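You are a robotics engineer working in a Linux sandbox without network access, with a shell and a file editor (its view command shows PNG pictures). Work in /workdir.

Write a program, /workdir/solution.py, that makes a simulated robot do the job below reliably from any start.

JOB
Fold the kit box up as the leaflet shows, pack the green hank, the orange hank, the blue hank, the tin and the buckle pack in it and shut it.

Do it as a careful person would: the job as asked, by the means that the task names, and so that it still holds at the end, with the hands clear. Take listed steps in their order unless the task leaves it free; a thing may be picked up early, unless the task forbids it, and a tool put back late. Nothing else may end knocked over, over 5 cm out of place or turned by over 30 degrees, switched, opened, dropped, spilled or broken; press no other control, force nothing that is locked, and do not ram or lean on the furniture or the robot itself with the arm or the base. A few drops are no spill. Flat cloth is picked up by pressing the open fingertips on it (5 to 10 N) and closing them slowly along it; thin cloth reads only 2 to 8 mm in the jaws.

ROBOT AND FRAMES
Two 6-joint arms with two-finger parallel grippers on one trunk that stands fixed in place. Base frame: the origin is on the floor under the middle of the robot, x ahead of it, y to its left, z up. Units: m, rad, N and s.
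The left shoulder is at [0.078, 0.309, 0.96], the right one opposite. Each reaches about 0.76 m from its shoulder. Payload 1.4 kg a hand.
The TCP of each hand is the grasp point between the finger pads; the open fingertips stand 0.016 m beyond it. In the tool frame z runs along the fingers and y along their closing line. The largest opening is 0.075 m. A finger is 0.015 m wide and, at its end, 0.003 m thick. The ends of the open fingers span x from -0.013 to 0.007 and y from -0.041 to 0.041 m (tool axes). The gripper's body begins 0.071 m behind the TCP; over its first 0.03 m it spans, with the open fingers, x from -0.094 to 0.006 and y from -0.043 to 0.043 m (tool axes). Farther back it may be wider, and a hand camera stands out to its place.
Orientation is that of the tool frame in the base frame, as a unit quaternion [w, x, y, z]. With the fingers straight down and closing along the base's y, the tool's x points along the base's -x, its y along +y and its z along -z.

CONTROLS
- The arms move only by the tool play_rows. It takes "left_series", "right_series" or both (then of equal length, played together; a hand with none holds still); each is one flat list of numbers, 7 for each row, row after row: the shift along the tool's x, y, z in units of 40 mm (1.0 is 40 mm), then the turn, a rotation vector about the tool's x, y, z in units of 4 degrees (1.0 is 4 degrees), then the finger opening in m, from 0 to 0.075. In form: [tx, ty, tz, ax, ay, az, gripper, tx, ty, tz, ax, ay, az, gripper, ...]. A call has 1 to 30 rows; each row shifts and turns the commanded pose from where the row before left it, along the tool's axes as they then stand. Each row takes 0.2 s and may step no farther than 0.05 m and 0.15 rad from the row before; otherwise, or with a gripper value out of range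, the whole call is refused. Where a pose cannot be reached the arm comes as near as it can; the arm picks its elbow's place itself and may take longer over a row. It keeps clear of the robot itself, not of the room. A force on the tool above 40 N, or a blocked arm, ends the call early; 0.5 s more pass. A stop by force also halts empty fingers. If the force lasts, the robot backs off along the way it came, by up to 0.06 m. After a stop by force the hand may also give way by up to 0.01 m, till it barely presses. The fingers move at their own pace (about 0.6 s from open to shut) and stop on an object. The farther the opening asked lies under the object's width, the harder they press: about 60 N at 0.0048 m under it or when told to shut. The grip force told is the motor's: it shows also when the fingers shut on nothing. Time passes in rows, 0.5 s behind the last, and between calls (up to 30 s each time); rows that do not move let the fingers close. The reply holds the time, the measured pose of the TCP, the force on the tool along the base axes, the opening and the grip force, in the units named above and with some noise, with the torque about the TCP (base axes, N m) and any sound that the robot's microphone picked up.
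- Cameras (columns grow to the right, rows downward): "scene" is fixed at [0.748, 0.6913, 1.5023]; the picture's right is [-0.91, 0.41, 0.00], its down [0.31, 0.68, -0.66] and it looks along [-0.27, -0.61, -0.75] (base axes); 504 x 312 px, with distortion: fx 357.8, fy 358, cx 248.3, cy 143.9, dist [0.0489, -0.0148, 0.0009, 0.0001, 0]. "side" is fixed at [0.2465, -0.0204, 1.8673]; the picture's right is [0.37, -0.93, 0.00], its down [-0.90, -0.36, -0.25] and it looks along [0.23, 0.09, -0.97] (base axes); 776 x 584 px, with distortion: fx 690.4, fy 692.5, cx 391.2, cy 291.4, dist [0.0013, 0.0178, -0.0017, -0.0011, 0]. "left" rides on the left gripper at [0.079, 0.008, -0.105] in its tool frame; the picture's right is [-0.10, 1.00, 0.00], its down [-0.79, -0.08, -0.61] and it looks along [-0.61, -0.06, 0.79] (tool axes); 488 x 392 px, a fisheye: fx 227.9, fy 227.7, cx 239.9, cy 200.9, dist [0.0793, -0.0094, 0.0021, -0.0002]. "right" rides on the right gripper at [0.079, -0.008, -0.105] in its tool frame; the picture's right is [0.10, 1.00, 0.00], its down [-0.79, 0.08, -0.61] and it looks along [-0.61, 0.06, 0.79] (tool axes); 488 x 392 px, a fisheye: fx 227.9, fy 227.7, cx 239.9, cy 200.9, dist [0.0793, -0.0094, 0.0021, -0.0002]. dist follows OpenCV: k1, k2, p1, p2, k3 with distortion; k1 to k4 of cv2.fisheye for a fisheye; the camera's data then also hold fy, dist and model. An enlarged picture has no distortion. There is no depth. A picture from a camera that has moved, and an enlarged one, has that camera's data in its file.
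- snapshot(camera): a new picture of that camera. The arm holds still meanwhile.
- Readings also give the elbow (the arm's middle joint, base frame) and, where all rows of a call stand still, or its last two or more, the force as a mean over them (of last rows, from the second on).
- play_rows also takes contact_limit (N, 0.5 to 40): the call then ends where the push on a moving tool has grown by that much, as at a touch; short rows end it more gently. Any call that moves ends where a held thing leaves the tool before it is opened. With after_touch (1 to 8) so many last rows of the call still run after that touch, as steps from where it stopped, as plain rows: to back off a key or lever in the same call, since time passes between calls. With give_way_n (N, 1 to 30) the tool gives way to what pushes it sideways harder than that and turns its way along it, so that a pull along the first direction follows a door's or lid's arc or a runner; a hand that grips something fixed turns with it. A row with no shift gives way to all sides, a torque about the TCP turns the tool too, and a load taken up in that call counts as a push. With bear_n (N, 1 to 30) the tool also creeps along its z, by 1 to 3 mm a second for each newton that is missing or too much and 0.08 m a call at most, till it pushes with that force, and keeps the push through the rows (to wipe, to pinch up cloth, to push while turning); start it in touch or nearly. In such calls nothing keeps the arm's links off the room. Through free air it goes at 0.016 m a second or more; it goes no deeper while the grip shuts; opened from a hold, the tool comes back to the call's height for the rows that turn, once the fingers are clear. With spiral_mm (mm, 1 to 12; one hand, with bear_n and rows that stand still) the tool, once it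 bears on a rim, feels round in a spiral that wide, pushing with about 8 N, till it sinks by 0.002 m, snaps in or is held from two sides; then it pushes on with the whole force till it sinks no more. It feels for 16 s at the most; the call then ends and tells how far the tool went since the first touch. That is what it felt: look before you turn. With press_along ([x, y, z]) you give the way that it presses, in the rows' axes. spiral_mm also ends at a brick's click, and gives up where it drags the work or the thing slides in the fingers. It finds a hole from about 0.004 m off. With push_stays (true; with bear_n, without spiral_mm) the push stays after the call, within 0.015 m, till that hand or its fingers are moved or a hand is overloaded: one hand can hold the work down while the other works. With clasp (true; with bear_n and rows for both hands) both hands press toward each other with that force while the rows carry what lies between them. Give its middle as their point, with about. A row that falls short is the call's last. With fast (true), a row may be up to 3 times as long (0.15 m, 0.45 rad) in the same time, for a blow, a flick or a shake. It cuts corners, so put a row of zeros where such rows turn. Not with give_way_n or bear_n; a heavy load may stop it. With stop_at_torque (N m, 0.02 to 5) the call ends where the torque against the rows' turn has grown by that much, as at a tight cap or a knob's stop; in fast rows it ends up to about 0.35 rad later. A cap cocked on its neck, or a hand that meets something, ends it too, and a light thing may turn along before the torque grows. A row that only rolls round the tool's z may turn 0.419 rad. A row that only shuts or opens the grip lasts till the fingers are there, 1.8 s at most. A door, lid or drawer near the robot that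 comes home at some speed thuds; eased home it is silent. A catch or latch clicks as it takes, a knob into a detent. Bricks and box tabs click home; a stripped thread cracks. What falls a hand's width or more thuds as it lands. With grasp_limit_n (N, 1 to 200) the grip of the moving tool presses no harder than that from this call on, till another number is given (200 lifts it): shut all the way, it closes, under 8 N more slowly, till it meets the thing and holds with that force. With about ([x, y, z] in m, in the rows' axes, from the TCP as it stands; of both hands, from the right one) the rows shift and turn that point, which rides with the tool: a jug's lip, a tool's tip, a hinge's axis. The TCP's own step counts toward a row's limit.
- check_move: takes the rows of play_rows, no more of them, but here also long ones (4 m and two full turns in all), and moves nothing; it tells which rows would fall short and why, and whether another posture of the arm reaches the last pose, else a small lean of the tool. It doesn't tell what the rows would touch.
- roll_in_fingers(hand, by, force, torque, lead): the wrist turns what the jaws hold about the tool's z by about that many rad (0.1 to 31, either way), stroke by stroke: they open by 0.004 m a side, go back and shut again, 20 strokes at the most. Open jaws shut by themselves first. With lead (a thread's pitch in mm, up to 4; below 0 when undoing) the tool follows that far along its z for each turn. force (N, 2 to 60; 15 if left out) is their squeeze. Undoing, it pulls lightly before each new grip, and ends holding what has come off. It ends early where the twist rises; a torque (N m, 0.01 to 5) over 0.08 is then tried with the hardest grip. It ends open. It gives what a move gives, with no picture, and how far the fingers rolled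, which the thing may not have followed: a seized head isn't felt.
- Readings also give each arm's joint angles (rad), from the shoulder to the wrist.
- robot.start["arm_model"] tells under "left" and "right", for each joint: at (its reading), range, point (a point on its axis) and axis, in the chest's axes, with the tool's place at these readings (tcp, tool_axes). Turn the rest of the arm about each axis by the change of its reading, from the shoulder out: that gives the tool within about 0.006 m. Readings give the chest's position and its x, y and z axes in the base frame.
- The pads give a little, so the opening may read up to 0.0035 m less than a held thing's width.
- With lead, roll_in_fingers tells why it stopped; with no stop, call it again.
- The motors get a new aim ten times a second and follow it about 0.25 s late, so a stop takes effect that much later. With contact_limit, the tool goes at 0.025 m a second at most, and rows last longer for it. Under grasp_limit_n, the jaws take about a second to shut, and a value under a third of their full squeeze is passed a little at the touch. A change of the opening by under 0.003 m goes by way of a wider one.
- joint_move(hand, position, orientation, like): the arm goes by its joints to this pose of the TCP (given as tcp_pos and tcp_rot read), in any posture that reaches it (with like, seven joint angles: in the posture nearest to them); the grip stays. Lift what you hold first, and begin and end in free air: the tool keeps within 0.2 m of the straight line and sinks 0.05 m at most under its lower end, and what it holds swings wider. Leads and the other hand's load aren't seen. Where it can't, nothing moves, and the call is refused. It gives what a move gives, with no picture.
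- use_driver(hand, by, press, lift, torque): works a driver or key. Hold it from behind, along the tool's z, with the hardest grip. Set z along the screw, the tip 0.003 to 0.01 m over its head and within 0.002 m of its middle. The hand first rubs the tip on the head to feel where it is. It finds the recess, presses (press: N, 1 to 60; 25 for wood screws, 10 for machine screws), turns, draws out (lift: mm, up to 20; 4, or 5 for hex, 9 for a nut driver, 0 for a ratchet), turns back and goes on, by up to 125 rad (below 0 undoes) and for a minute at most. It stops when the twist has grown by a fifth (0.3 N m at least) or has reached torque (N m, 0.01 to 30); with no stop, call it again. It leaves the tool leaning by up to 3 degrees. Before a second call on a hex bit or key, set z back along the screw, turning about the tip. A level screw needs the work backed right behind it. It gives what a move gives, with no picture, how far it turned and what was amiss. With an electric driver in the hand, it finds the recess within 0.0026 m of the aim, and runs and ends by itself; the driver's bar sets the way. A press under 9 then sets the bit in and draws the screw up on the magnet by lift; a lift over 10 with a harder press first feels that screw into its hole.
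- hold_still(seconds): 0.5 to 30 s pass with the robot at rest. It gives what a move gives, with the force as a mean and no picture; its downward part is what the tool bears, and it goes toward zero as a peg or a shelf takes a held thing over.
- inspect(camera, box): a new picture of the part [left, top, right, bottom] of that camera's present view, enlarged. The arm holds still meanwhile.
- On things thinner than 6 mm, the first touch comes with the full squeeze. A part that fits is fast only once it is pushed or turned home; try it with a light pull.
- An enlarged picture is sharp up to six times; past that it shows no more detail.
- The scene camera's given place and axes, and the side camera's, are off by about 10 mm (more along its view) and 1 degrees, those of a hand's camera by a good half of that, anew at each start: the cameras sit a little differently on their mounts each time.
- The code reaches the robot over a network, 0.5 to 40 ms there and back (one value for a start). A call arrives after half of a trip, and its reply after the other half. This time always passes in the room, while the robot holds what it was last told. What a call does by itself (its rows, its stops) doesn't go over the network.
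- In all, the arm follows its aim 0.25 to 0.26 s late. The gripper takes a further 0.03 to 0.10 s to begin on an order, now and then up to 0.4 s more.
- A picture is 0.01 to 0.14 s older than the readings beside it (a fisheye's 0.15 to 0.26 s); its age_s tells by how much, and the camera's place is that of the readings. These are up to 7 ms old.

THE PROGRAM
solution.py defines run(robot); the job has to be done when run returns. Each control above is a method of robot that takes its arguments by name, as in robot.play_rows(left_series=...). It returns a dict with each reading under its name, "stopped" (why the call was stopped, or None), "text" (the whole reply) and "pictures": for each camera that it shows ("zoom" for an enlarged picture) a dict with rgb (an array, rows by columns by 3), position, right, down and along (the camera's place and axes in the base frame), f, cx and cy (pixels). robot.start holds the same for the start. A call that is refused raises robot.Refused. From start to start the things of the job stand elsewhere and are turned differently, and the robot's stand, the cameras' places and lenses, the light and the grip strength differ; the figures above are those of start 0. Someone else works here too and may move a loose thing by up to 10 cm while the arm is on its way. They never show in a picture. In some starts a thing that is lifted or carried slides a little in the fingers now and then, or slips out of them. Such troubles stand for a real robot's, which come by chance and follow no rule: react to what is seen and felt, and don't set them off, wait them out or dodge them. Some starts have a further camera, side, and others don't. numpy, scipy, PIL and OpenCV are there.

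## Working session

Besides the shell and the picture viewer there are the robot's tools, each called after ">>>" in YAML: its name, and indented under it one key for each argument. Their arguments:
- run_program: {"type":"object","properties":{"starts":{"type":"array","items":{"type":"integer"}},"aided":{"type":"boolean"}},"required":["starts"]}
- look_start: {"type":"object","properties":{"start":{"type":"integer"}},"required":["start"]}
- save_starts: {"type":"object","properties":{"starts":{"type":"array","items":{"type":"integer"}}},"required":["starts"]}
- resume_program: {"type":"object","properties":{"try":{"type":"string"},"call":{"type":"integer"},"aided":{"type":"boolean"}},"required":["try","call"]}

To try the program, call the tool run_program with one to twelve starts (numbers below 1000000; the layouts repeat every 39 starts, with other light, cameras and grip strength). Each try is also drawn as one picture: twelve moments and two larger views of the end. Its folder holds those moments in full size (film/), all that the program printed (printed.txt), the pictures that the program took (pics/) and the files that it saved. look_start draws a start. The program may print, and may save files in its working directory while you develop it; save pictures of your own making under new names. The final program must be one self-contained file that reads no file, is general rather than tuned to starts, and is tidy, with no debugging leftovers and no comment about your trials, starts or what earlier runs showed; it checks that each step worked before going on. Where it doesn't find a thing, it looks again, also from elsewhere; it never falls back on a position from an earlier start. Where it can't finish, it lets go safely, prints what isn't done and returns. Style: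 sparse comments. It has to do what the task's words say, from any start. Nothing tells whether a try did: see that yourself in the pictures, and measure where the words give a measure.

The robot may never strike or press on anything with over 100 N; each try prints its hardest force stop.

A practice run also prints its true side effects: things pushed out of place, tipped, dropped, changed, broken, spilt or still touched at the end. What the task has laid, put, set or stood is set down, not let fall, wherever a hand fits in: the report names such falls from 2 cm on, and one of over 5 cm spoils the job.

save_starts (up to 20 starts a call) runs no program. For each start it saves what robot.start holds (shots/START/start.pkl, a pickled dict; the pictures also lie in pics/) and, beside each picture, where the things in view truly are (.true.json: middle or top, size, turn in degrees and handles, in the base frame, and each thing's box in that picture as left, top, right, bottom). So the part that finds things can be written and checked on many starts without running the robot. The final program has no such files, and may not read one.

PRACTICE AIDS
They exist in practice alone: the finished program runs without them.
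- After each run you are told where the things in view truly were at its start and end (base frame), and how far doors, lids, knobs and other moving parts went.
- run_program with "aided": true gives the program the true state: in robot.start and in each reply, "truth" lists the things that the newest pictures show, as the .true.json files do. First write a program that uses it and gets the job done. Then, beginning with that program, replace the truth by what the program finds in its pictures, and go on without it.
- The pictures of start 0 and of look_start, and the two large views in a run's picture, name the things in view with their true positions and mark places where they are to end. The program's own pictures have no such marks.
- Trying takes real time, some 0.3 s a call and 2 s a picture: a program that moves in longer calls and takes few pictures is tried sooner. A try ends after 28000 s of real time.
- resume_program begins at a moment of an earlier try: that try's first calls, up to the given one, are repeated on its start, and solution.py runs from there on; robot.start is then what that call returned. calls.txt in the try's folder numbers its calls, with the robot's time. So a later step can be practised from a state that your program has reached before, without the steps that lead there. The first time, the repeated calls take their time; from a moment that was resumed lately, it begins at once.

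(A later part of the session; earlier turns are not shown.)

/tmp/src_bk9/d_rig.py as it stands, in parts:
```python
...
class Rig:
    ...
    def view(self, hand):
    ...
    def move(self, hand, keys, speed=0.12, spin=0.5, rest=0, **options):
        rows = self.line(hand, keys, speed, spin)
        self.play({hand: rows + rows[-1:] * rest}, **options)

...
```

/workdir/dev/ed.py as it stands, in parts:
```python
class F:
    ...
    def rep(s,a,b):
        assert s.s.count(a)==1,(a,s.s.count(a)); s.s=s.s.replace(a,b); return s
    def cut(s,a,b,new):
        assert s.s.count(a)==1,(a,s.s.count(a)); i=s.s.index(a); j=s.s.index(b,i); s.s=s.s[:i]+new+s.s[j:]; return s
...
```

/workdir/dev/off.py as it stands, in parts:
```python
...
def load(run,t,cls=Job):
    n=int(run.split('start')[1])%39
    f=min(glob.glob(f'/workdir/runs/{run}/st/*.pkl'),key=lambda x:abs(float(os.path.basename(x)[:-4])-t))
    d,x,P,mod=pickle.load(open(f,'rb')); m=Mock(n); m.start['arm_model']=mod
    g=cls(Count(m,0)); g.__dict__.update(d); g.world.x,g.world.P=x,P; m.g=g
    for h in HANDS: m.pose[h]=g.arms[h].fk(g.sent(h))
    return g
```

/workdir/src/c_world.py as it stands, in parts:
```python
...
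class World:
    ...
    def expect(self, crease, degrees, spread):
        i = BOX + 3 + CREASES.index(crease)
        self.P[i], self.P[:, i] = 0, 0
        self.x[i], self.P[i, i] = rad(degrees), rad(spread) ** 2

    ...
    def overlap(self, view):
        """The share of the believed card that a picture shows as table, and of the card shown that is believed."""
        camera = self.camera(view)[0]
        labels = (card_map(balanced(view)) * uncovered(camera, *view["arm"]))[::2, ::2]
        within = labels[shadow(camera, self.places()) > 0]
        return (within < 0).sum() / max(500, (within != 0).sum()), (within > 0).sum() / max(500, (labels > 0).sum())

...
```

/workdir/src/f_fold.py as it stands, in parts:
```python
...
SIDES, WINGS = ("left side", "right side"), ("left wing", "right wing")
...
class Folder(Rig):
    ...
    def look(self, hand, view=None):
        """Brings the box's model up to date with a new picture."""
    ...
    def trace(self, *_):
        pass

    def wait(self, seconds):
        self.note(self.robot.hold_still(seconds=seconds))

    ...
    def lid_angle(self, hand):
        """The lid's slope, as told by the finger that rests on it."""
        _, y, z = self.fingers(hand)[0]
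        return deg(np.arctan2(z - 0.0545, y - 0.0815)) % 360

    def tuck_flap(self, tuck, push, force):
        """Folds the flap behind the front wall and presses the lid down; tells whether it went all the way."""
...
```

View /tmp/a.png

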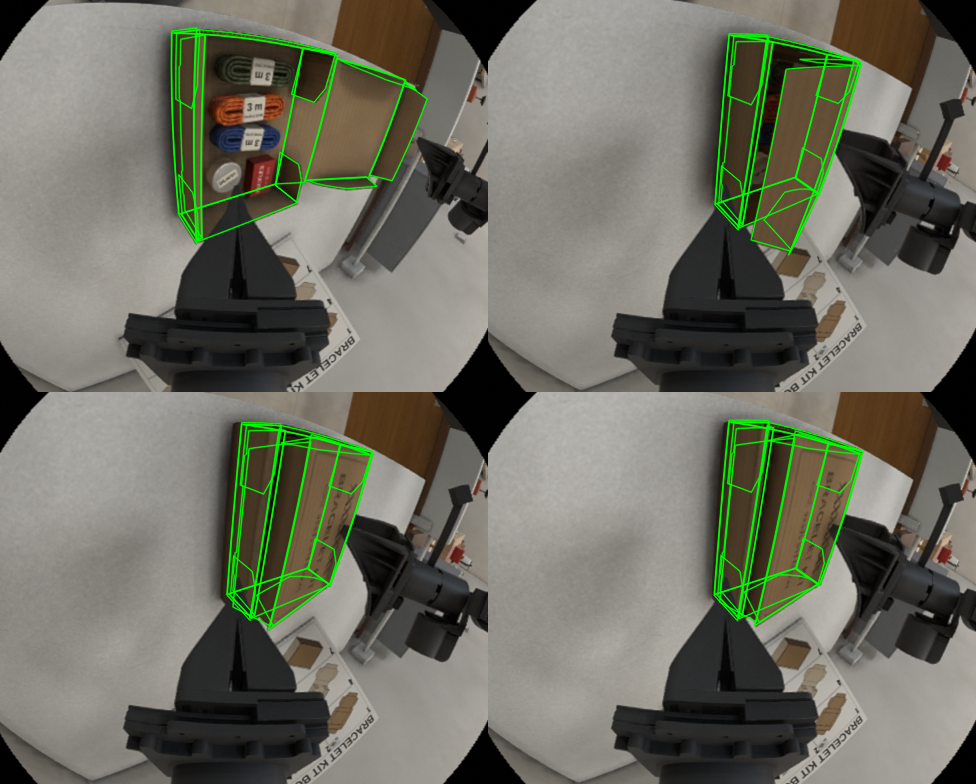

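```bash
cd /workdir; for s in 199 232 200 166 167 168 170; do echo $s $(grep "pushed" runs/104_start$s/log.txt | head -1 | grep -o "{.*") ; done; grep "pressed" runs/104_start199/log.txt | grep -o "{.*"; grep -h "^pack " runs/104_start199/log.txt; grep "down . tip" runs/104_start*/log.txt | cut -c1-110
```

```text
199 {'wall top': 86, 'lid': 47, 'front wall': 90, 'inner wall': 93, 'left front ear': 91, 'right front ear': 91, 'lid flap': 62, 'back wall': 91, 'right lid wing': 101} [(0.42, -0.001, 3.0, 0)]
232 {'lid': 47, 'wall top': 86, 'front wall': 90, 'inner wall': 94, 'right front ear': 90, 'left front ear': 90, 'lid flap': 59, 'back wall': 90, 'right lid wing': 99} [(0.387, -0.059, 5.0, 0)]
200 {'wall top': 87, 'lid': 46, 'front wall': 90, 'inner wall': 92, 'right front ear': 91, 'left front ear': 91, 'lid flap': 58, 'back wall': 91, 'right lid wing': 101} [(0.4, -0.053, -6.0, 0)]
166 {'wall top': 87, 'lid': 46, 'front wall': 90, 'inner wall': 92, 'left front ear': 91, 'right front ear': 91, 'lid flap': 61, 'back wall': 91, 'right lid wing': 101} [(0.424, -0.055, -3.0, 0)]
167 {'lid': 47, 'wall top': 87, 'front wall': 90, 'inner wall': 92, 'right front ear': 91, 'left front ear': 91, 'lid flap': 57, 'back wall': 91, 'right lid wing': 101} [(0.424, -0.048, -1.0, 0)]
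168 {'wall top': 86, 'lid': 47, 'front wall': 90, 'inner wall': 93, 'left front ear': 91, 'right front ear': 91, 'lid flap': 56, 'back wall': 90, 'right lid wing': 101} [(0.408, -0.069, 7.0, 0)]
170 {'wall top': 86, 'lid': 46, 'front wall': 90, 'inner wall': 93, 'left front ear': 91, 'right front ear': 91, 'lid flap': 56, 'back wall': 91, 'right lid wing': 101} [(0.413, -0.036, 0.0, 0)]
{'back wall': 90, 'lid': 80, 'left back ear': 94, 'wall top': 86, 'right back ear': 94, 'lid flap': 97, 'front wall': 90, 'inner wall': 93, 'left lid wing': 91} [(0.42, -0.011, 3.0, 0)]
{'lid': 84, 'back wall': 88, 'left back ear': 90, 'wall top': 86, 'right back ear': 90, 'lid flap': 93, 'front wall': 90, 'inner wall': 93, 'left lid wing': 91} [(0.421, -0.005, 3.0, 0)]
{'back wall': 87, 'lid flap': 93, 'wall top': 86, 'lid': 83, 'left back ear': 89, 'right back ear': 89, 'front wall': 90, 'inner wall': 93, 'left front ear': 90} [(0.425, -0.048, 4.0, 0)]
{'lid': 82, 'back wall': 89, 'left back ear': 90, 'wall top': 86, 'right back ear': 90, 'lid flap': 95, 'front wall': 90, 'inner wall': 93, 'left lid wing': 91} [(0.427, -0.055, 4.0, 0)]
{'back wall': 88, 'lid': 95, 'left back ear': 90, 'wall top': 86, 'right back ear': 90, 'front wall': 90, 'inner wall': 93, 'lid flap': 85, 'left lid wing': 91} [(0.428, -0.061, 4.0, 0)]
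pack green hank right 0.42 (0, 1, 0, 0, 0, 0) 0.15 ((-64, 4), 90, 1, np.int64(0), 0)
pack orange hank right 0.94 (0, -1, 15, 0, 0, 0) 0.16 ((-26, 4), 270, -1, np.int64(15), 0)
pack blue hank left 2.29 (0, 1, -28, 0, -15, -8) 0.36 ((12, 4), 270, 1, np.int64(-28), 0)
pack tin right 1.6 (90, -1, 38, 0, 0, 0) 0.43 ((56, -30), 270, -1, np.int64(38), 0)
pack buckle pack left 3.33 (0, -1, 38, 0, 0, -15) 0.65 ((55, 32), 180, -1, np.int64(38), 0)
runs/104_start166/log.txt:594 down R tip -68 3 5 | miss 5 1 -1 | F 1 -0 8 | w 27.4 g 18 {'left side': 89, 'lef
runs/104_start166/log.txt:616 down R tip -28 5 19 | miss 2 -1 -15 | F -0 0 10 | w 26.9 g 21 {'left side': 89, 
runs/104_start166/log.txt:638 down L tip 10 5 5 | miss 2 -1 -1 | F 1 -1 7 | w 27.5 g 21 {'inner wall': 92, 'fr
runs/104_start166/log.txt:659 down R tip 54 -31 3 | miss 2 1 1 | F 4 4 5 | w 40.2 g 20 {'right front ear': 90,
runs/104_start166/log.txt:682 down L tip 52 29 19 | miss 3 3 -15 | F -2 -0 11 | w 35.4 g 19 {'right back ear':
runs/104_start167/log.txt:642 down R tip -65 4 3 | miss 1 0 1 | F 4 4 4 | w 27.4 g 21 {'left side': 89, 'left 
runs/104_start167/log.txt:662 down R tip -27 4 3 | miss 2 0 1 | F -2 -2 4 | w 27.5 g 21 {'left side': 89, 'inn
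runs/104_start167/log.txt:697 down R tip 54 -30 3 | miss 3 0 1 | F -2 0 6 | w 39.9 g 18 {'right front ear': 90
runs/104_start167/log.txt:720 down L tip 52 32 4 | miss 3 0 -0 | F -1 1 5 | w 35.5 g 19 {'right back ear': 94,
runs/104_start167/log.txt:742 down L tip 9 4 3 | miss 3 -0 1 | F 4 -4 6 | w 27.6 g 20 {'inner wall': 92, 'fron
runs/104_start168/log.txt:566 down R tip -67 6 2 | miss 3 -2 2 | F 1 1 5 | w 27.5 g 22 {'left side': 90, 'left
runs/104_start168/log.txt:587 down R tip -27 4 14 | miss 1 -0 -10 | F -4 -2 10 | w 27.8 g 19 {'left side': 89,
runs/104_start168/log.txt:611 down L tip 9 3 9 | miss 3 1 -5 | F 0 0 8 | w 30.7 g 21 {'inner wall': 93, 'front
runs/104_start168/log.txt:633 down R tip 55 -28 2 | miss 1 -2 2 | F 3 1 6 | w 39.8 g 19 {'right front ear': 90
runs/104_start168/log.txt:656 down L tip 53 32 7 | miss 2 0 -3 | F 1 0 7 | w 35.8 g 18 {'right back ear': 95, 
runs/104_start170/log.txt:608 down R tip -67 5 3 | miss 4 -1 1 | F -0 -2 5 | w 27.2 g 22 {'left side': 90, 'le
runs/104_start170/log.txt:629 down R tip -26 3 4 | miss -0 1 -0 | F -2 -3 6 | w 27.8 g 18 {'left side': 89, 'i
runs/104_start170/log.txt:652 down L tip 9 6 4 | miss 3 -2 0 | F 0 -1 6 | w 27.3 g 22 {'inner wall': 93, 'righ
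runs/104_start170/log.txt:681 down R tip 54 -29 9 | miss 2 -1 -5 | F 1 2 7 | w 39.8 g 21 {'right front ear': 9
runs/104_start170/log.txt:703 down L tip 55 34 4 | miss 0 -2 -0 | F 3 -2 6 | w 35.5 g 22 {'right back ear': 95
runs/104_start199/log.txt:630 down R tip -64 4 3 | miss 0 -0 1 | F -4 -2 5 | w 27.5 g 18 stops so far: 3, the 
runs/104_start199/log.txt:656 down R tip -28 4 8 | miss 2 -0 -4 | F -2 -1 7 | w 27.6 g 18 stops so far: 3, the
runs/104_start199/log.txt:682 down L tip 10 3 8 | miss 2 1 -4 | F 2 1 9 | w 27.8 g 17 stops so far: 3, the har
runs/104_start199/log.txt:707 down R tip 58 -28 8 | miss -2 -2 -4 | F -1 1 6 | w 39.8 g 18 stops so far: 3, th
runs/104_start199/log.txt:730 down L tip 58 30 13 | miss -3 2 -9 | F -5 4 9 | w 37.0 g 17 stops so far: 3, the
runs/104_start200/log.txt:596 down R tip -65 5 3 | miss 1 -1 1 | F 0 -1 6 | w 27.2 g 21 {'left side': 89, 'lef
runs/104_start200/log.txt:641 down L tip -28 6 6 | miss 3 -2 -2 | F 3 -1 8 | w 27.3 g 20 {'left side': 89, 'le
runs/104_start200/log.txt:664 down R tip 55 -30 7 | miss 1 -0 -3 | F 3 1 8 | w 40.0 g 20 {'right front ear': 9
runs/104_start200/log.txt:685 down L tip 53 31 7 | miss 2 1 -3 | F -2 1 6 | w 35.4 g 20 {'right back ear': 95,
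runs/104_start200/log.txt:707 down R tip 11 3 8 | miss 1 1 -4 | F -2 -1 8 | w 27.8 g 18 {'inner wall': 92, 'fr
runs/104_start232/log.txt:672 down R tip -66 3 3 | miss 2 1 1 | F -0 -1 6 | w 27.7 g 20 {'left side': 91, 'lef
runs/104_start232/log.txt:694 down R tip -25 7 11 | miss -1 -3 -7 | F -0 -0 10 | w 30.4 g 19 {'left side': 92,
runs/104_start232/log.txt:718 down L tip 14 4 5 | miss -2 0 -1 | F 1 -1 5 | w 27.5 g 18 {'right back ear': 94,
runs/104_start232/log.txt:740 down R tip 53 -31 3 | miss 3 1 1 | F -3 -2 6 | w 40.2 g 20 {'right front ear': 9
runs/104_start232/log.txt:762 down L tip 52 32 4 | miss 3 0 -0 | F 3 -3 5 | w 35.3 g 20 {'right back ear': 94,
```

```bash
cd /workdir; cat dev/over.py | head -30; python3 dev/over.py wing 104 | cut -c1-200 | head -40
```

```text
import re,glob,sys,ast
for f in sorted(sum([glob.glob(f'/workdir/runs/{p}*/log.txt') for p in sys.argv[2:]],[])):
    L=open(f).read().split('\n'); box=None; cur=None
    for l in L:
        m=re.search(r"(\{[^{}]*\}) \[\((.*)\)\]",l)
        if l.startswith('overfold') and sys.argv[1] in l: cur=dict(h=l,b=box,felt=[])
        if m:
            T=ast.literal_eval(m[1]); box=[float(x) for x in m[2].split(',')][:3]
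        if cur and ' push ' in l: cur['felt'].append(l.split()[2])
        if cur and ' over ' in l:
            tips=re.findall(r'([LR]) tip (\S+ \S+)',l); cur['tips']=tips; n=' '.join(cur['h'].split()[1:3]); cur['max']=T.get(n) or T.get(n.replace('wing','lid wing')); cur['over']=l.split()[2]
        if cur and 'look' in l and 'tips' in cur: cur['m']=l.split()[3]
        if cur and ' after ' in l and 'tips' in cur:
            print(f.split('/')[-2][-3:],re.sub(r'\s+',' ',cur['h'][9:]),'|',' '.join(a+' '+b for a,b in cur['tips']),'| felt',len(cur['felt']),cur['over'],'true',cur['max'],'rest',T.get(n),'| shift %.0f %.0f %.0f'%((box[0]-cur['b'][0])*1e3,(box[1]-cur['b'][1])*1e3,box[2]-cur['b'][2]),cur.get('m')); cur=None
166 left wing 168 left 1.25 1 [ 0. 0. -1.] 1 | L -68 253 R 13 155 | felt 0 172 true 169 rest None | shift -1 0 -1 1.00
166 right wing 168 left 0.36 1 [ 0. 0. -1.] 1 | L 53 251 R -33 159 | felt 0 176 true 172 rest None | shift 0 0 0 1.00
167 left wing 168 left 0.29 1 [ 0. 0. -1.] 1 | L -70 253 R 15 159 | felt 0 173 true 172 rest None | shift 0 0 0 1.00
167 right wing 168 left 1.18 1 [ 0.259 -0. -0.966] 1 | L 65 249 R -30 158 | felt 0 171 true 172 rest None | shift 0 0 0 1.00
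168 left wing 168 left 1.06 0 [-0.259 0. -0.966] 1 | L -65 230 R 17 161 | felt 0 172 true 172 rest None | shift 0 0 -1 1.00
168 right wing 168 left 0.58 1 [ 0. 0. -1.] 1 | L 69 251 R -24 159 | felt 0 171 true 172 rest None | shift 0 0 1 0.96
170 left wing 168 left 0.46 1 [ 0. 0. -1.] 1 | L -74 254 R 19 156 | felt 0 169 true 172 rest None | shift -1 0 0 1.00
170 right wing 168 left 0.9 1 [ 0.259 -0. -0.966] 1 | L 77 250 R -24 154 | felt 0 169 true 172 rest None | shift 1 0 0 0.93
199 left wing 168 left 0.91 0 [ 0.259 -0. -0.966] 0 | L -66 228 R -43 155 | felt 0 170 true 172 rest None | shift -4 -2 -1 1.00
199 right wing 168 left 1.45 1 [ 0.259 -0. -0.966] 1 | L 98 247 R -24 154 | felt 0 82 true 98 rest None | shift 1 0 0 0.99
199 right wing 176 left 0.9 1 [ 0.259 -0. -0.966] 1 | L 72 247 R -21 155 | felt 0 168 true 172 rest None | shift 0 0 0 0.86
200 left wing 168 left 0.3 1 [ 0. 0. -1.] 1 | L -72 252 R 19 160 | felt 0 171 true 172 rest None | shift 0 0 0 0.98
200 right wing 168 left 1.2 1 [ 0.259 -0. -0.966] 1 | L 77 249 R -22 157 | felt 0 170 true 172 rest None | shift 0 0 0 0.94
232 left wing 168 left 2.02 0 [-0.259 0. -0.966] 1 | L -58 228 R 16 161 | felt 0 171 true 172 rest None | shift 0 -1 -1 1.00
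232 right wing 168 left 0.35 1 [ 0. 0. -1.] 1 | L 63 250 R -60 201 | felt 0 173 true 172 rest None | shift -1 0 0 1.00
```

```bash
cd /workdir; sed -n 160,178p <(python3 dev/cl.py 104_start199/ 2>/dev/null) | cut -c1-250; echo; python3 dev/cl.py 104_start167/ | grep -A12 "^pack blue" | head -50| cut -c1-200; python3 dev/cl.py 104_start200/ | grep -A12 "^pack orange" | head -60| cut -c1-200
```

```text
 stroke left wing flip 1 lean 0 tilt 34 along 0 pin 23.0 shut 17.3
378 gripped L tip -114 229 -1 miss 6 -2 3 F -5 -0 25 w 66.5 g 9 {} @413,0.014,-1,0
 look 68 left 1.00 {Lw=19} [424 2 -4]
384 after L tip -118 226 83 miss -1 -1 0 F -1 -0 -2 w 75.0 g 0 {Lw=18} @416,0.012,-3,0
 stroke left wing flip 1 lean 0 tilt 34 along 0 pin 25.0 shut 18.8
390 gripped L tip -111 228 2 miss 6 -1 2 F -3 0 25 w 67.0 g 11 {} @416,0.012,-3,0
 look 70 left 1.00 {Lw=25} [428 0 -6]
396 after L tip -118 227 83 miss -0 -2 0 F -0 0 -2 w 74.6 g 0 {Lw=24} @42,0.009,-5,0
WHY ['', 'stopped in row 11 (right hand): the arm was blocked (hand on something outside); the commanded pose is now the measured one']
TROUBLE raise the left wing 
WHY ['', 'stopped in row 11 (right hand): the arm was blocked (hand on something outside); the commanded pose is now the measured one']
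TROUBLE raise the left wing 
overfold left wing 168 left 0.91 0 [ 0.259 -0.  -0.966] 0
456 over 170 L tip -66 228 7 miss -1 -1 5 F -4 0 8 w 0.0 g 45 R tip -43 155 -0 miss 2 4 3 F -0 -2 20 w 0.0 g 44 {Lw=172 Rs=89} @416,0.007,-6,0
 look 77 left 1.00 {Lw=93} [428 -1 -8]
459 after L tip -125 226 81 miss -1 -1 -2 F -0 -1 -2 w 0.0 g 45 {Lw=101} @416,0.007,-6,0
459 KEEP left wing L tip -125 226 81 miss -1 -1 -2 F -0 -1 -2 w 0.0 g 45 R tip -47 156 0 miss 2 4 3 F 0 -1 20 w 0.0 g 43 {} @416,0.007,-6,0
slide right 0.17657501011355245 ('left side', 0, -1, 0) [0.42 0.  0. ]
 look 79 right 0.75 {Lw=95} [426 -3 -8]

pack blue hank left 0.57 (0, 1, -15, 0, 0, 0) 0.4 ((12, 4), 270, 1, np.int64(-15), 0)
spot blue hank 0.99 [0.338 0.39 ] 12
675 grip L tip -75 429 1 miss 3 2 1 F -1 0 2 w 0.1 g 26 {} @422,-0.045,-1,0
pack blue hank left 0.56 (0, 1, -15, 0, 0, 0) 0.47 ((12, 4), 270, 1, np.int64(-15), 0)
spot blue hank 0.86 [0.418 0.358] 9
pack tin right 0.29 (90, 1, 0, 0, 0, 0) 0.21 ((56, -30), 90, 1, np.int64(0), 0)
spot tin 0.83 [ 0.522 -0.314] 0
687 grip R tip 106 -272 1 miss 2 -2 1 F 1 -2 -0 w 39.9 g 18 {} @422,-0.045,-1,0
691 carried R tip 52 -27 96 miss 3 -2 -2 F 5 3 0 w 39.9 g 18 {} @422,-0.045,-1,0
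697 down R tip 54 -30 3 miss 3 0 1 F -2 0 6 w 39.9 g 18 {} @422,-0.045,-1,0
699 KEEP tin L tip -80 358 216 miss 1 3 -1 F -0 2 -2 w 54.4 g 0 R tip 55 -30 111 miss 1 -0 3 F 1 1 -3 w 51.9 g 0 {} @424,-0.046,0,0
pack buckle pack left 1.12 (0, 1, -28, 0, 0, 0) 0.67 ((55, 32), 360, 1, np.int64(-28), 0)
spot buckle pack 0.89 [0.608 0.422] 51
709 grip L tip 195 463 3 miss 1 -0 -1 F 2 0 1 w 35.5 g 19 {} @424,-0.046,0,0
714 carried L tip 53 33 89 miss 2 -2 5 F -2 -0 2 w 35.5 g 18 {} @424,-0.046,0,0
720 down L tip 52 32 4 miss 3 0 -0 F -1 1 5 w 35.5 g 19 {} @424,-0.046,0,0
--
pack blue hank left 0.67 (0, 1, -15, 0, 0, 0) 0.49 ((12, 4), 270, 1, np.int64(-15), 0)
spot blue hank 0.97 [0.414 0.358] 9
732 grip L tip -3 399 1 miss 5 -1 1 F 1 -0 2 w 27.7 g 20 {} @424,-0.048,-1,0
737 carried L tip 6 7 91 miss 5 2 3 F -7 6 -1 w 27.6 g 19 {} @424,-0.048,-1,0
742 down L tip 9 4 3 miss 3 -0 1 F 4 -4 6 w 27.6 g 20 {} @424,-0.048,-1,0
745 KEEP blue hank L tip 13 3 116 miss -1 1 -2 F -1 0 -2 w 38.7 g 0 R tip -84 -272 216 miss 2 -3 -2 F 1 0 1 w 51.9 g 0 {} @424,-0.048,-1,0
spot green hank 1.04 [ 0.347 -0.041] 93
in tray green hank [-68.  4. 13.] [16.194 47.113]
spot orange hank 0.93 [ 0.385 -0.039] 93
in tray orange hank [-30.  6. 13.] [16.194 47.113]
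spot blue hank 0.94 [ 0.427 -0.047] 93
in tray blue hank [12. -2. 13.] [16.194 47.113]
spot buckle pack 0.9 [ 0.471 -0.009] 3
pack orange hank right 4.58 (0, 1, -45, 0, -15, -15) 1.23 ((-26, 4), 90, 1, np.int64(-45), 0)
spot orange hank 0.83 [ 0.693 -0.199] 78
615 grip R tip 302 -126 8 miss -3 -3 2 F -6 -2 1 w 0.0 g 1 {} @4,-0.053,-6,0
pack orange hank right 4.02 (0, 1, -38, 0, -15, -15) 0.27 ((-26, 4), 90, 1, np.int64(-38), 0)
spot orange hank 0.74 [ 0.629 -0.129] 84
pack blue hank left 1.16 (0, 1, -28, 0, 0, 0) 0.27 ((-26, 4), 270, 1, np.int64(-28), 0)
spot blue hank 0.96 [0.493 0.509] 87
629 grip L tip 41 562 3 miss 1 -2 -1 F -1 -0 4 w 27.5 g 21 {} @4,-0.053,-6,0
637 carried L tip -26 7 92 miss 1 -1 2 F -4 3 -0 w 27.3 g 20 {} @4,-0.053,-6,0
641 down L tip -28 6 6 miss 3 -2 -2 F 3 -1 8 w 27.3 g 20 {} @4,-0.053,-6,0
644 KEEP blue hank L tip -25 7 111 miss -1 -3 3 F 1 -1 -2 w 39.6 g 0 R tip -47 -281 212 miss -1 5 3 F 3 1 1 w 58.8 g 0 {} @4,-0.053,-6,0
pack tin right 0.67 (0, 1, -15, 0, 0, 0) 0.2 ((56, -30), 90, 1, np.int64(-15), 0)
spot tin 0.88 [ 0.561 -0.295] 0
654 grip R tip 178 -236 1 miss -2 1 1 F -6 0 2 w 40.0 g 20 {} @4,-0.053,-6,0
 look 107 right 0.38 {} [403 -48 -4]
660 carried R tip 57 -29 90 miss -1 -1 4 F 1 -0 2 w 40.0 g 19 {} @4,-0.053,-6,0
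--
pack orange hank right 2.26 (0, 1, -28, 0, -15, -8) 0.38 ((12, 4), 90, 1, np.int64(-28), 0)
spot orange hank 0.99 [ 0.629 -0.135] 84
698 grip R tip 233 -66 6 miss -1 -4 0 F -6 -2 2 w 29.7 g 18 {} @4,-0.053,-6,0
 look 111 right 0.51 {flap=58} [403 -46 -4]
702 carried R tip 13 1 93 miss -1 1 1 F -0 -0 2 w 29.5 g 22 {} @4,-0.053,-6,0
707 down R tip 11 3 8 miss 1 1 -4 F -2 -1 8 w 27.8 g 18 {} @4,-0.053,-6,0
710 KEEP orange hank L tip -95 361 214 miss 1 -0 0 F 2 0 0 w 47.3 g 0 R tip 14 4 113 miss -2 -0 1 F 1 -0 -2 w 38.9 g 0 {} @4,-0.053,-6,0
spot green hank 0.91 [ 0.338 -0.038] 90
in tray green hank [-66.  3. 13.] [17.181 47.356]
spot orange hank 0.97 [ 0.414 -0.048] 87
in tray orange hank [10. -1. 13.] [14.78 46.729]
spot blue hank 1.03 [ 0.372 -0.032] 81
in tray blue hank [-33. 12. 13.] [18.028 47.55 ]
```

```bash
cd /workdir; cat > /tmp/t1.py <<'E'
import pickle,numpy as np,sys,glob
for f in sys.argv[1:]:
    v,x,P,T,pr=pickle.load(open(f,'rb'))
    if not T: continue
    b=[t for t in T if t['name']=='kit box']
    if not b: continue
    b=b[0]; a=np.radians(b['yaw']); R=np.array([[np.cos(a),-np.sin(a)],[np.sin(a),np.cos(a)]])
    print(f[-26:],b['centre'],b['yaw'],[(t['name'],(R.T@(np.array(t['centre'][:2])-b['centre'][:2])*1e3).round().tolist(),round(t['centre'][2]*1e3-740),t['yaw']-b['yaw'],t.get('tilt')) for t in T if 'centre' in t and not t['name'].startswith(('kit','leaf','inst'))],[(t['name'][8:],round(t['now'])) for t in T if 'wing' in t['name'] and 'now' in t])
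E
python3 /tmp/t1.py runs/104_start199/my/11[3-9].pkl runs/104_start199/my/12[0-7].pkl | cut -c1-520; ls runs/104_start199
```

```text
ns/104_start199/my/113.pkl [0.42, -0.001, 0.741] 3.0 [('green hank', [-71.0, 6.0], 13, -92.0, 0), ('orange hank', [-30.0, 1.0], 13, 92.0, 0), ('blue hank', [5.0, 4.0], 13, -97.0, 0), ('tin', [51.0, -25.0], 12, 114.0, 0), ('buckle pack', [58.0, 28.0], 88, 174.0, 15)] []
ns/104_start199/my/115.pkl [0.42, -0.001, 0.741] 3.0 [('green hank', [-70.0, 6.0], 13, -92.0, 0), ('orange hank', [-30.0, 1.0], 13, 92.0, 0), ('blue hank', [6.0, 4.0], 13, -97.0, 0), ('tin', [52.0, -26.0], 12, 114.0, 0), ('buckle pack', [67.0, 32.0], 12, -180.0, 0)] []
ns/104_start199/my/117.pkl [0.42, -0.001, 0.741] 3.0 [('green hank', [-70.0, 6.0], 13, -92.0, 0), ('orange hank', [-30.0, 1.0], 13, 92.0, 0), ('blue hank', [6.0, 4.0], 13, -97.0, 0), ('tin', [52.0, -26.0], 12, 114.0, 0), ('buckle pack', [67.0, 32.0], 12, -180.0, 0)] []
ns/104_start199/my/118.pkl [0.42, -0.001, 0.741] 3.0 [('green hank', [-70.0, 6.0], 13, -92.0, 0), ('orange hank', [-30.0, 1.0], 13, 92.0, 0), ('blue hank', [6.0, 4.0], 13, -97.0, 0), ('tin', [52.0, -26.0], 12, 114.0, 0), ('buckle pack', [67.0, 32.0], 12, -180.0, 0)] []
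ns/104_start199/my/119.pkl [0.42, -0.001, 0.741] 3.0 [('green hank', [-70.0, 6.0], 13, -92.0, 0), ('orange hank', [-30.0, 2.0], 13, 92.0, 0), ('blue hank', [5.0, 4.0], 13, -98.0, 0), ('tin', [51.0, -25.0], 12, 114.0, 0), ('buckle pack', [67.0, 32.0], 12, -180.0, 0)] [('left lid wing', 91), ('right lid wing', 101)]
ns/104_start199/my/120.pkl [0.42, -0.01, 0.741] 3.0 [('green hank', [-70.0, 6.0], 13, -92.0, 0), ('orange hank', [-30.0, 1.0], 13, 92.0, 0), ('blue hank', [5.0, 4.0], 13, -98.0, 0), ('tin', [51.0, -27.0], 12, 114.0, 0), ('buckle pack', [66.0, 32.0], 12, -180.0, 0)] [('left lid wing', 91)]
ns/104_start199/my/121.pkl [0.421, -0.004, 0.741] 3.0 [('green hank', [-71.0, 5.0], 13, -92.0, 0), ('orange hank', [-30.0, -0.0], 13, 92.0, 0), ('blue hank', [5.0, 3.0], 13, -97.0, 0), ('tin', [51.0, -27.0], 12, 115.0, 0), ('buckle pack', [63.0, 32.0], 12, -180.0, 0)] [('left lid wing', 91)]
ns/104_start199/my/122.pkl [0.425, -0.048, 0.741] 4.0 [('green hank', [-71.0, 6.0], 13, -93.0, 0), ('orange hank', [-30.0, 0.0], 13, 92.0, 0), ('blue hank', [5.0, 3.0], 13, -98.0, 0), ('tin', [51.0, -27.0], 12, 114.0, 0), ('buckle pack', [62.0, 32.0], 12, -180.0, 0)] [('left lid wing', 91), ('right lid wing', 101)]
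ns/104_start199/my/123.pkl [0.425, -0.048, 0.741] 4.0 [('green hank', [-71.0, 6.0], 13, -93.0, 0), ('orange hank', [-30.0, 0.0], 13, 92.0, 0), ('blue hank', [5.0, 3.0], 13, -98.0, 0), ('tin', [51.0, -27.0], 12, 114.0, 0), ('buckle pack', [62.0, 32.0], 12, -180.0, 0)] [('right lid wing', 101)]
ns/104_start199/my/124.pkl [0.425, -0.048, 0.741] 4.0 [('green hank', [-71.0, 6.0], 13, -93.0, 0), ('orange hank', [-30.0, 0.0], 13, 92.0, 0), ('blue hank', [5.0, 3.0], 13, -98.0, 0), ('tin', [51.0, -27.0], 12, 114.0, 0), ('buckle pack', [62.0, 32.0], 12, -180.0, 0)] [('right lid wing', 101)]
ns/104_start199/my/125.pkl [0.425, -0.048, 0.741] 4.0 [('green hank', [-71.0, 6.0], 13, -93.0, 0), ('orange hank', [-30.0, 0.0], 13, 92.0, 0), ('blue hank', [5.0, 3.0], 13, -98.0, 0), ('tin', [51.0, -27.0], 12, 114.0, 0), ('buckle pack', [62.0, 32.0], 12, -180.0, 0)] [('left lid wing', 91)]
ns/104_start199/my/126.pkl [0.426, -0.054, 0.741] 4.0 [('green hank', [-71.0, 6.0], 13, -93.0, 0), ('orange hank', [-30.0, 0.0], 13, 92.0, 0), ('blue hank', [5.0, 3.0], 13, -98.0, 0), ('tin', [51.0, -28.0], 12, 114.0, 0), ('buckle pack', [61.0, 32.0], 12, -181.0, 0)] [('left lid wing', 91)]
ns/104_start199/my/127.pkl [0.428, -0.061, 0.741] 4.0 [('green hank', [-71.0, 5.0], 13, -93.0, 0), ('orange hank', [-30.0, -1.0], 13, 92.0, 0), ('blue hank', [5.0, 2.0], 13, -98.0, 0), ('tin', [51.0, -30.0], 12, 114.0, 0), ('buckle pack', [61.0, 32.0], 12, -181.0, 0)] [('left lid wing', 91)]
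arrivals.txt
calls.txt
film
film.png
log.txt
my
pics
printed.txt
solution.py
st
```

```bash
cd /workdir; cat > /tmp/e1.py <<'E'
import sys; sys.path.insert(0,'/workdir/dev'); from ed import F
with F('f_fold') as f:
    f.rep('''        if matched < 0.5 and self.world.overlap(view)[0] > 0.1:''','''        if matched < 0.5 and self.world.overlap(view)[0] > (0.1 if matched > 0.3 else 0.03):''')
    f.rep('''        """Folds the flap behind the front wall and presses the lid down; tells whether it went all the way."""''',
          '''        """Folds the flap behind the front wall and draws it down; tells whether it went in."""''')
    f.rep('''        self.world.expect("back wall", 89, 3)
''','''        if self.lid_angle(rear) > 162:
            return True
        self.world.expect("back wall", 89, 3)
''')
    f.rep('''        self.look(front)
        keys = partial(tuck''','''        self.world.fit(self.view(front))
        keys = partial(tuck''')
    f.cut('''        self.move(rear, [corner(181, 12)], 0.03, rest=4)''','''    def shut_lid''','''        return True

    def press_lid(self, push):
        """Presses the lid down; a wing that comes down on something works it aside as it is pressed again."""
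        corner = partial(self.corner_key, *push.keys.args[:3])
        for force in (12, 15, 18, 18, 18, 18):
            self.move(push.hand, [corner(181, force)], 0.03, rest=4)
            self.trace("pressed %.1f" % self.lid_angle(push.hand), None)
            if self.lid_angle(push.hand) > 180:
                return self.wait(3)
            self.move(push.hand, [corner(160, 0)], 0.06, rest=2)

''')
    f.rep('''            any(self.tuck_flap(tuck, push, force) for force in (5.5, 7.5, 9.5))
            self.wait(3)
''','''            if any(self.tuck_flap(tuck, push, force) for force in (5.5, 7.5, 9.5)):
                self.press_lid(push)
''')
with F('g_job') as f:
    f.rep('''"buckle pack": [(55, 32)]}''','''"buckle pack": [(53, 34)]}''')
    f.rep('''HANK_SLOTS = [(-64, 4), (-26, 4), (12, 4)]''','''HANK_SLOTS = [(-62, 4), (-25, 4), (12, 4)]''')
    f.rep('''abs(np.cos(rad(spin))) / 2 +''','''abs(np.cos(rad(spin))) +''')
    f.rep('''min(last, goal + 4 if name in SIDES else 176), 25, name in SIDES)''','''min(last, goal + 4 if name in SIDES else 176),
                                 10 if name in WINGS and not folds else 25, name in SIDES)''')
    f.rep('''        tries = dict.fromkeys(THINGS, -1)
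''','''        tries = dict.fromkeys(THINGS, 0)
''')
    f.rep('''(tries[name] + 1) // 2)''','''tries[name] // 5)''')
    f.rep('''act, 24, 3)''','''act, 30, 3)''')
E
python3 /tmp/e1.py; cat dev/ed.py; grep -n "def tuck_flap" -A62 src/f_fold.py | tail -40; python3 dev/cl.py 104_start204/ | head -70 | cut -c1-200
```

```text
class F:
    def __init__(s,n): s.p='/workdir/src/'+n+'.py'; s.s=open(s.p).read()
    def rep(s,a,b):
        assert s.s.count(a)==1,(a,s.s.count(a)); s.s=s.s.replace(a,b); return s
    def cut(s,a,b,new):
        assert s.s.count(a)==1,(a,s.s.count(a)); i=s.s.index(a); j=s.s.index(b,i); s.s=s.s[:i]+new+s.s[j:]; return s
    def __enter__(s): return s
    def __exit__(s,t,*a):
        if t is None: open(s.p,'w').write(s.s)
765-        while depth() > 0.152 and force < 12:
766-            self.trace("short %.0f %.1f" % (self.lid_angle(rear), depth() * 1e3), None)
767-            force += 2
768-            both(keys(force)[6:7], 0.03, (154, 3.5, force), (154, 3.5, force))
769-        self.trace("in %.0f %.1f" % (self.lid_angle(rear), depth() * 1e3), None)
770-        both(keys(force)[7:8], 0.02, (154, 3.5, force), (167, 4.5, force))
771-        self.trace("down %.0f %.1f" % (self.lid_angle(rear), depth() * 1e3), None)
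772-        if depth() > 0.155 or self.lid_angle(rear) < 163:
773-            both([keys(3)[6], keys()[3]], 0.04, (167, 3, force), (153, 3, -2))
774-            return False
775-        both(keys()[8:9], 0.01, (167, 4.5, force), (175, 8, 0))
776-        self.trace("tucked %.0f" % self.lid_angle(rear), None)
777-        self.move(front, keys()[9:])
778-        return True
779-
780-    def press_lid(self, push):
781-        """Presses the lid down; a wing that comes down on something works it aside as it is pressed again."""
782-        corner = partial(self.corner_key, *push.keys.args[:3])
783-        for force in (12, 15, 18, 18, 18, 18):
784-            self.move(push.hand, [corner(181, force)], 0.03, rest=4)
785-            self.trace("pressed %.1f" % self.lid_angle(push.hand), None)
786-            if self.lid_angle(push.hand) > 180:
787-                return self.wait(3)
788-            self.move(push.hand, [corner(160, 0)], 0.06, rest=2)
789-
790-    def shut_lid(self):
791-        tuck, push = self.lid_plans()
792-        front, rear = self.adopt(tuck).hand, self.adopt(push).hand
793-        log("lid", front, round(tuck.cost, 2), tuck.keys.args[0], round(push.cost, 2), push.keys.args[0])
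794-        self.go({front: raised(tuck.keys()[0], 0.06), rear: push.keys()[0]})
795-        self.check(rear)
796-        self.check(front)
797-        self.vet(front, tuck.keys())
798-        self.vet(rear, push.keys())
799-        with self.touching(rear):
800-            self.hold_ridge(tuck)
801-            self.move(rear, push.keys()[1:-3], 0.1)
802-            self.trace("pushed", None)
803-            self.move(rear, push.keys()[-3:-2], 0.03, rest=1)
804-            self.trace("opened %s" % self.fingers(rear).round(3)[:, 1:].ravel(), None)
/workdir/runs/104_start204/
spot green hank 0.9 [ 0.545 -0.428] 60
spot orange hank 0.88 [ 0.389 -0.46 ] 6
spot blue hank 1.03 [0.447 0.324] 84
spot buckle pack 0.99 [0.381 0.238] 15
spot tin 1.0 [ 0.625 -0.298] 0
table [ 0.295 -0.534 0.9  0.468] leaflet [ 0.72 -0.072] 2 home [ 0.41 -0.04  6.283] [('gree', 0.9, 0.545, -0.428), ('oran', 0.88, 0.389, -0.46), ('blue', 1.03, 0.447, 0.324), ('buck', 0.99, 0.381, 0.2
 stroke wall top flip -1 lean 0 tilt 34 along 0 pin 9.5 shut 7.1
24 gripped R tip -2 -161 -1 miss 2 2 2 F 0 -1 23 w 66.7 g 14 {} @47,-0.101,-16,0
 look 3 right 0.99 {T=5 I=5} [471 -102 343]
30 after R tip 1 -160 82 miss -1 1 0 F 1 1 -2 w 74.9 g 0 {I=7 T=4} @47,-0.1,-16,0
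 stroke inner wall flip -1 lean 20 tilt 48 along 0 pin 3.0 shut 4.0
36 gripped R tip -9 -170 -1 miss 9 4 2 F 0 -1 25 w 51.8 g 9 {T=2 F=-2} @47,-0.102,-16,0
 look 5 right 1.00 {T=3 I=20} [472 -104 343]
42 after R tip -0 -172 84 miss -0 -0 -2 F -1 1 -2 w 75.1 g 0 {I=20 T=5} @47,-0.102,-16,0
 stroke inner wall flip -1 lean 20 tilt 48 along 0 pin 3.0 shut 4.0
48 gripped R tip -9 -167 1 miss 9 2 3 F 0 -2 26 w 50.5 g 12 {T=2} @47,-0.102,-16,0
 look 7 right 1.00 {I=28} [472 -104 343]
54 after R tip -0 -174 84 miss 0 -1 -2 F 1 0 -2 w 74.9 g 0 {I=26 T=5} @47,-0.102,-16,0
 look 8 right 1.00 {T=1} [472 -104 343]
 stroke inner wall flip -1 lean 20 tilt 48 along 0 pin 3.0 shut 4.0
60 gripped R tip -9 -165 1 miss 9 2 3 F -2 -1 25 w 48.1 g 10 {I=28 T=2} @47,-0.102,-16,0
 look 9 right 1.00 {I=34} [473 -104 343]
67 after R tip -0 -175 82 miss -0 0 0 F -1 -1 -2 w 74.6 g 0 {I=31 T=4} @47,-0.102,-16,0
67 KEEP bent L tip -259 366 215 miss 1 -1 -1 F 2 2 0 w 74.9 g 0 R tip -0 -175 82 miss -0 0 0 F -1 -1 -2 w 74.6 g 0 {} @47,-0.102,-16,0
slide right 1.2313128555472501 (0, 1, 0, 52) [ 0.41 -0.04  6.283]
76 slid R tip -32 -108 29 miss 1 -3 -2 F -4 -1 1 w 2.2 g 51 {I=41 T=9 F=2} @414,-0.037,-1,0
 look 12 right 0.58 {} [415 -36 359]
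78 placed R tip -0 -199 69 miss -0 1 0 F -1 0 -2 w 65.9 g 0 {I=35} @414,-0.037,-1,0
 look 13 right 0.67 {} [416 -36 359]
 stroke right side flip -1 lean 20 tilt 34 along -1 pin 15.0 shut 11.3
86 gripped R tip 119 -56 -2 miss 2 1 3 F 4 2 22 w 67.4 g 13 {} @416,-0.037,-1,0
 look 14 right 0.73 {Rs=2} [418 -36 359]
92 after R tip 120 -57 80 miss -0 0 3 F 1 -0 -2 w 74.6 g 0 {} @416,-0.037,-1,0
 look 15 right 0.98 {I=40} [419 -36 359]
 stroke right side flip 1 lean 20 tilt 34 along -1 pin 15.0 shut 11.2
101 gripped R tip 119 -58 -2 miss 1 3 3 F -0 -1 22 w 65.3 g 12 {} @418,-0.038,0,0
WHY ['', 'stopped in row 10 (right hand): the force on the tool passed its limit at 40 N ']
stopped 
104 stop L tip -92 355 215 miss 0 -0 -0 F -0 1 1 w 74.9 g 0 R tip 115 -55 22 miss -0 0 0 F 0 -0 1 w 53.4 g 0 {Rs=18 T=5 I=30} @416,-0.037,-1,0
 look 16 right 0.83 {Rs=20} [419 -39 358]
112 after R tip 122 -63 109 miss 2 1 7 F 3 1 -0 w 73.5 g 0 {} @415,-0.037,-1,0
overfold right side 151 right 0.89 -1 [ 0.259 -0.  -0.966] 1
122 push 153 R tip 70 -60 18 miss -2 5 7 F 8 0 5 w 0.0 g 38 {Rs=120} @396,-0.033,-7,0
128 over 153 L tip -6 117 -0 miss 8 -4 3 F 1 0 19 w 0.0 g 40 R tip 69 -60 18 miss -2 5 7 F 8 -0 5 w 0.0 g 39 {} @396,-0.033,-7,0
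 look 19 right 0.11 {Rs=86 Rfe=-22 Rbe=-22} [416 -36 359]
131 after R tip 144 -56 82 miss -1 1 3 F 2 1 -1 w 0.0 g 38 heard: thud {Rs=69} @396,-0.033,-7,0
131 KEEP right side L tip -6 117 -0 miss 8 -4 3 F 0 -1 20 w 0.0 g 40 R tip 144 -56 82 miss -1 1 3 F 2 1 -1 w 0.0 g 38 heard: thud {} @396,-0.033,-7,0
 look 21 right 0.09 {} [416 -36 359]
 stroke left side flip 1 lean 0 tilt 34 along -1 pin 15.0 shut 11.3
142 gripped R tip -118 -57 1 miss -2 2 1 F -1 -2 24 w 57.0 g 6 {Ls=-11} @396,-0.032,-7,0
 look 22 right 0.52 {Ls=50 Rs=74 Rbe=-4} [398 -30 354]
148 after R tip -99 -69 84 miss 0 -1 -2 F -0 -1 -2 w 74.7 g 0 {Lfe=-2} @394,-0.032,-7,0
 look 23 left 0.84 {I=37 Ls=59 Rs=70 Rbe=1} [395 -31 353]
slide right 0.6435261490208336 ('right side', 0, -1, 20) [ 0.41 -0.04  6.283]
 look 24 right 0.52 {} [394 -31 353]
162 slid R tip 125 7 32 miss 2 1 -0 F -8 -4 1 w 2.0 g 52 {Rs=89} @417,-0.036,0,0
 look 25 right 0.44 {} [412 -39 360]
165 placed R tip 111 -20 81 miss -1 1 2 F 3 2 -2 w 39.9 g 0 {Rs=69} @416,-0.037,0,0
 look 26 left 0.76 {Ls=66} [416 -36 360]
 look 27 right 0.34 {} [416 -36 360]
overfold left side 151 right 0.76 -1 [ 0. 0. -1.] 1
179 push 169 R tip -47 -62 12 miss -23 7 11 F -3 -1 1 w 0.1 g 39 {} @416,-0.037,0,0
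185 over 169 L tip 19 47 -1 miss 1 -2 4 F 1 -1 19 w 0.0 g 40 R tip -47 -62 12 miss -23 7 11 F -3 -1 1 w 0.1 g 39 {} @416,-0.037,0,0
 look 28 right 0.47 {Ls=95 Lfe=-22 Lbe=-22} [416 -36 360]
187 after R tip -138 -57 82 miss -1 2 -0 F -0 -1 -2 w 0.1 g 39 {} @416,-0.037,0,0
187 KEEP left side L tip 19 47 -1 miss 1 -2 4 F 1 -1 20 w 0.0 g 40 R tip -138 -57 82 miss -1 2 -0 F -0 -1 -2 w 0.1 g 39 {} @416,-0.037,0,0
 look 30 right 0.39 {} [416 -36 360]
gauge left front ear -54 25
 look 31 right 0.49 {Lfe=-54} [416 -36 360]
```

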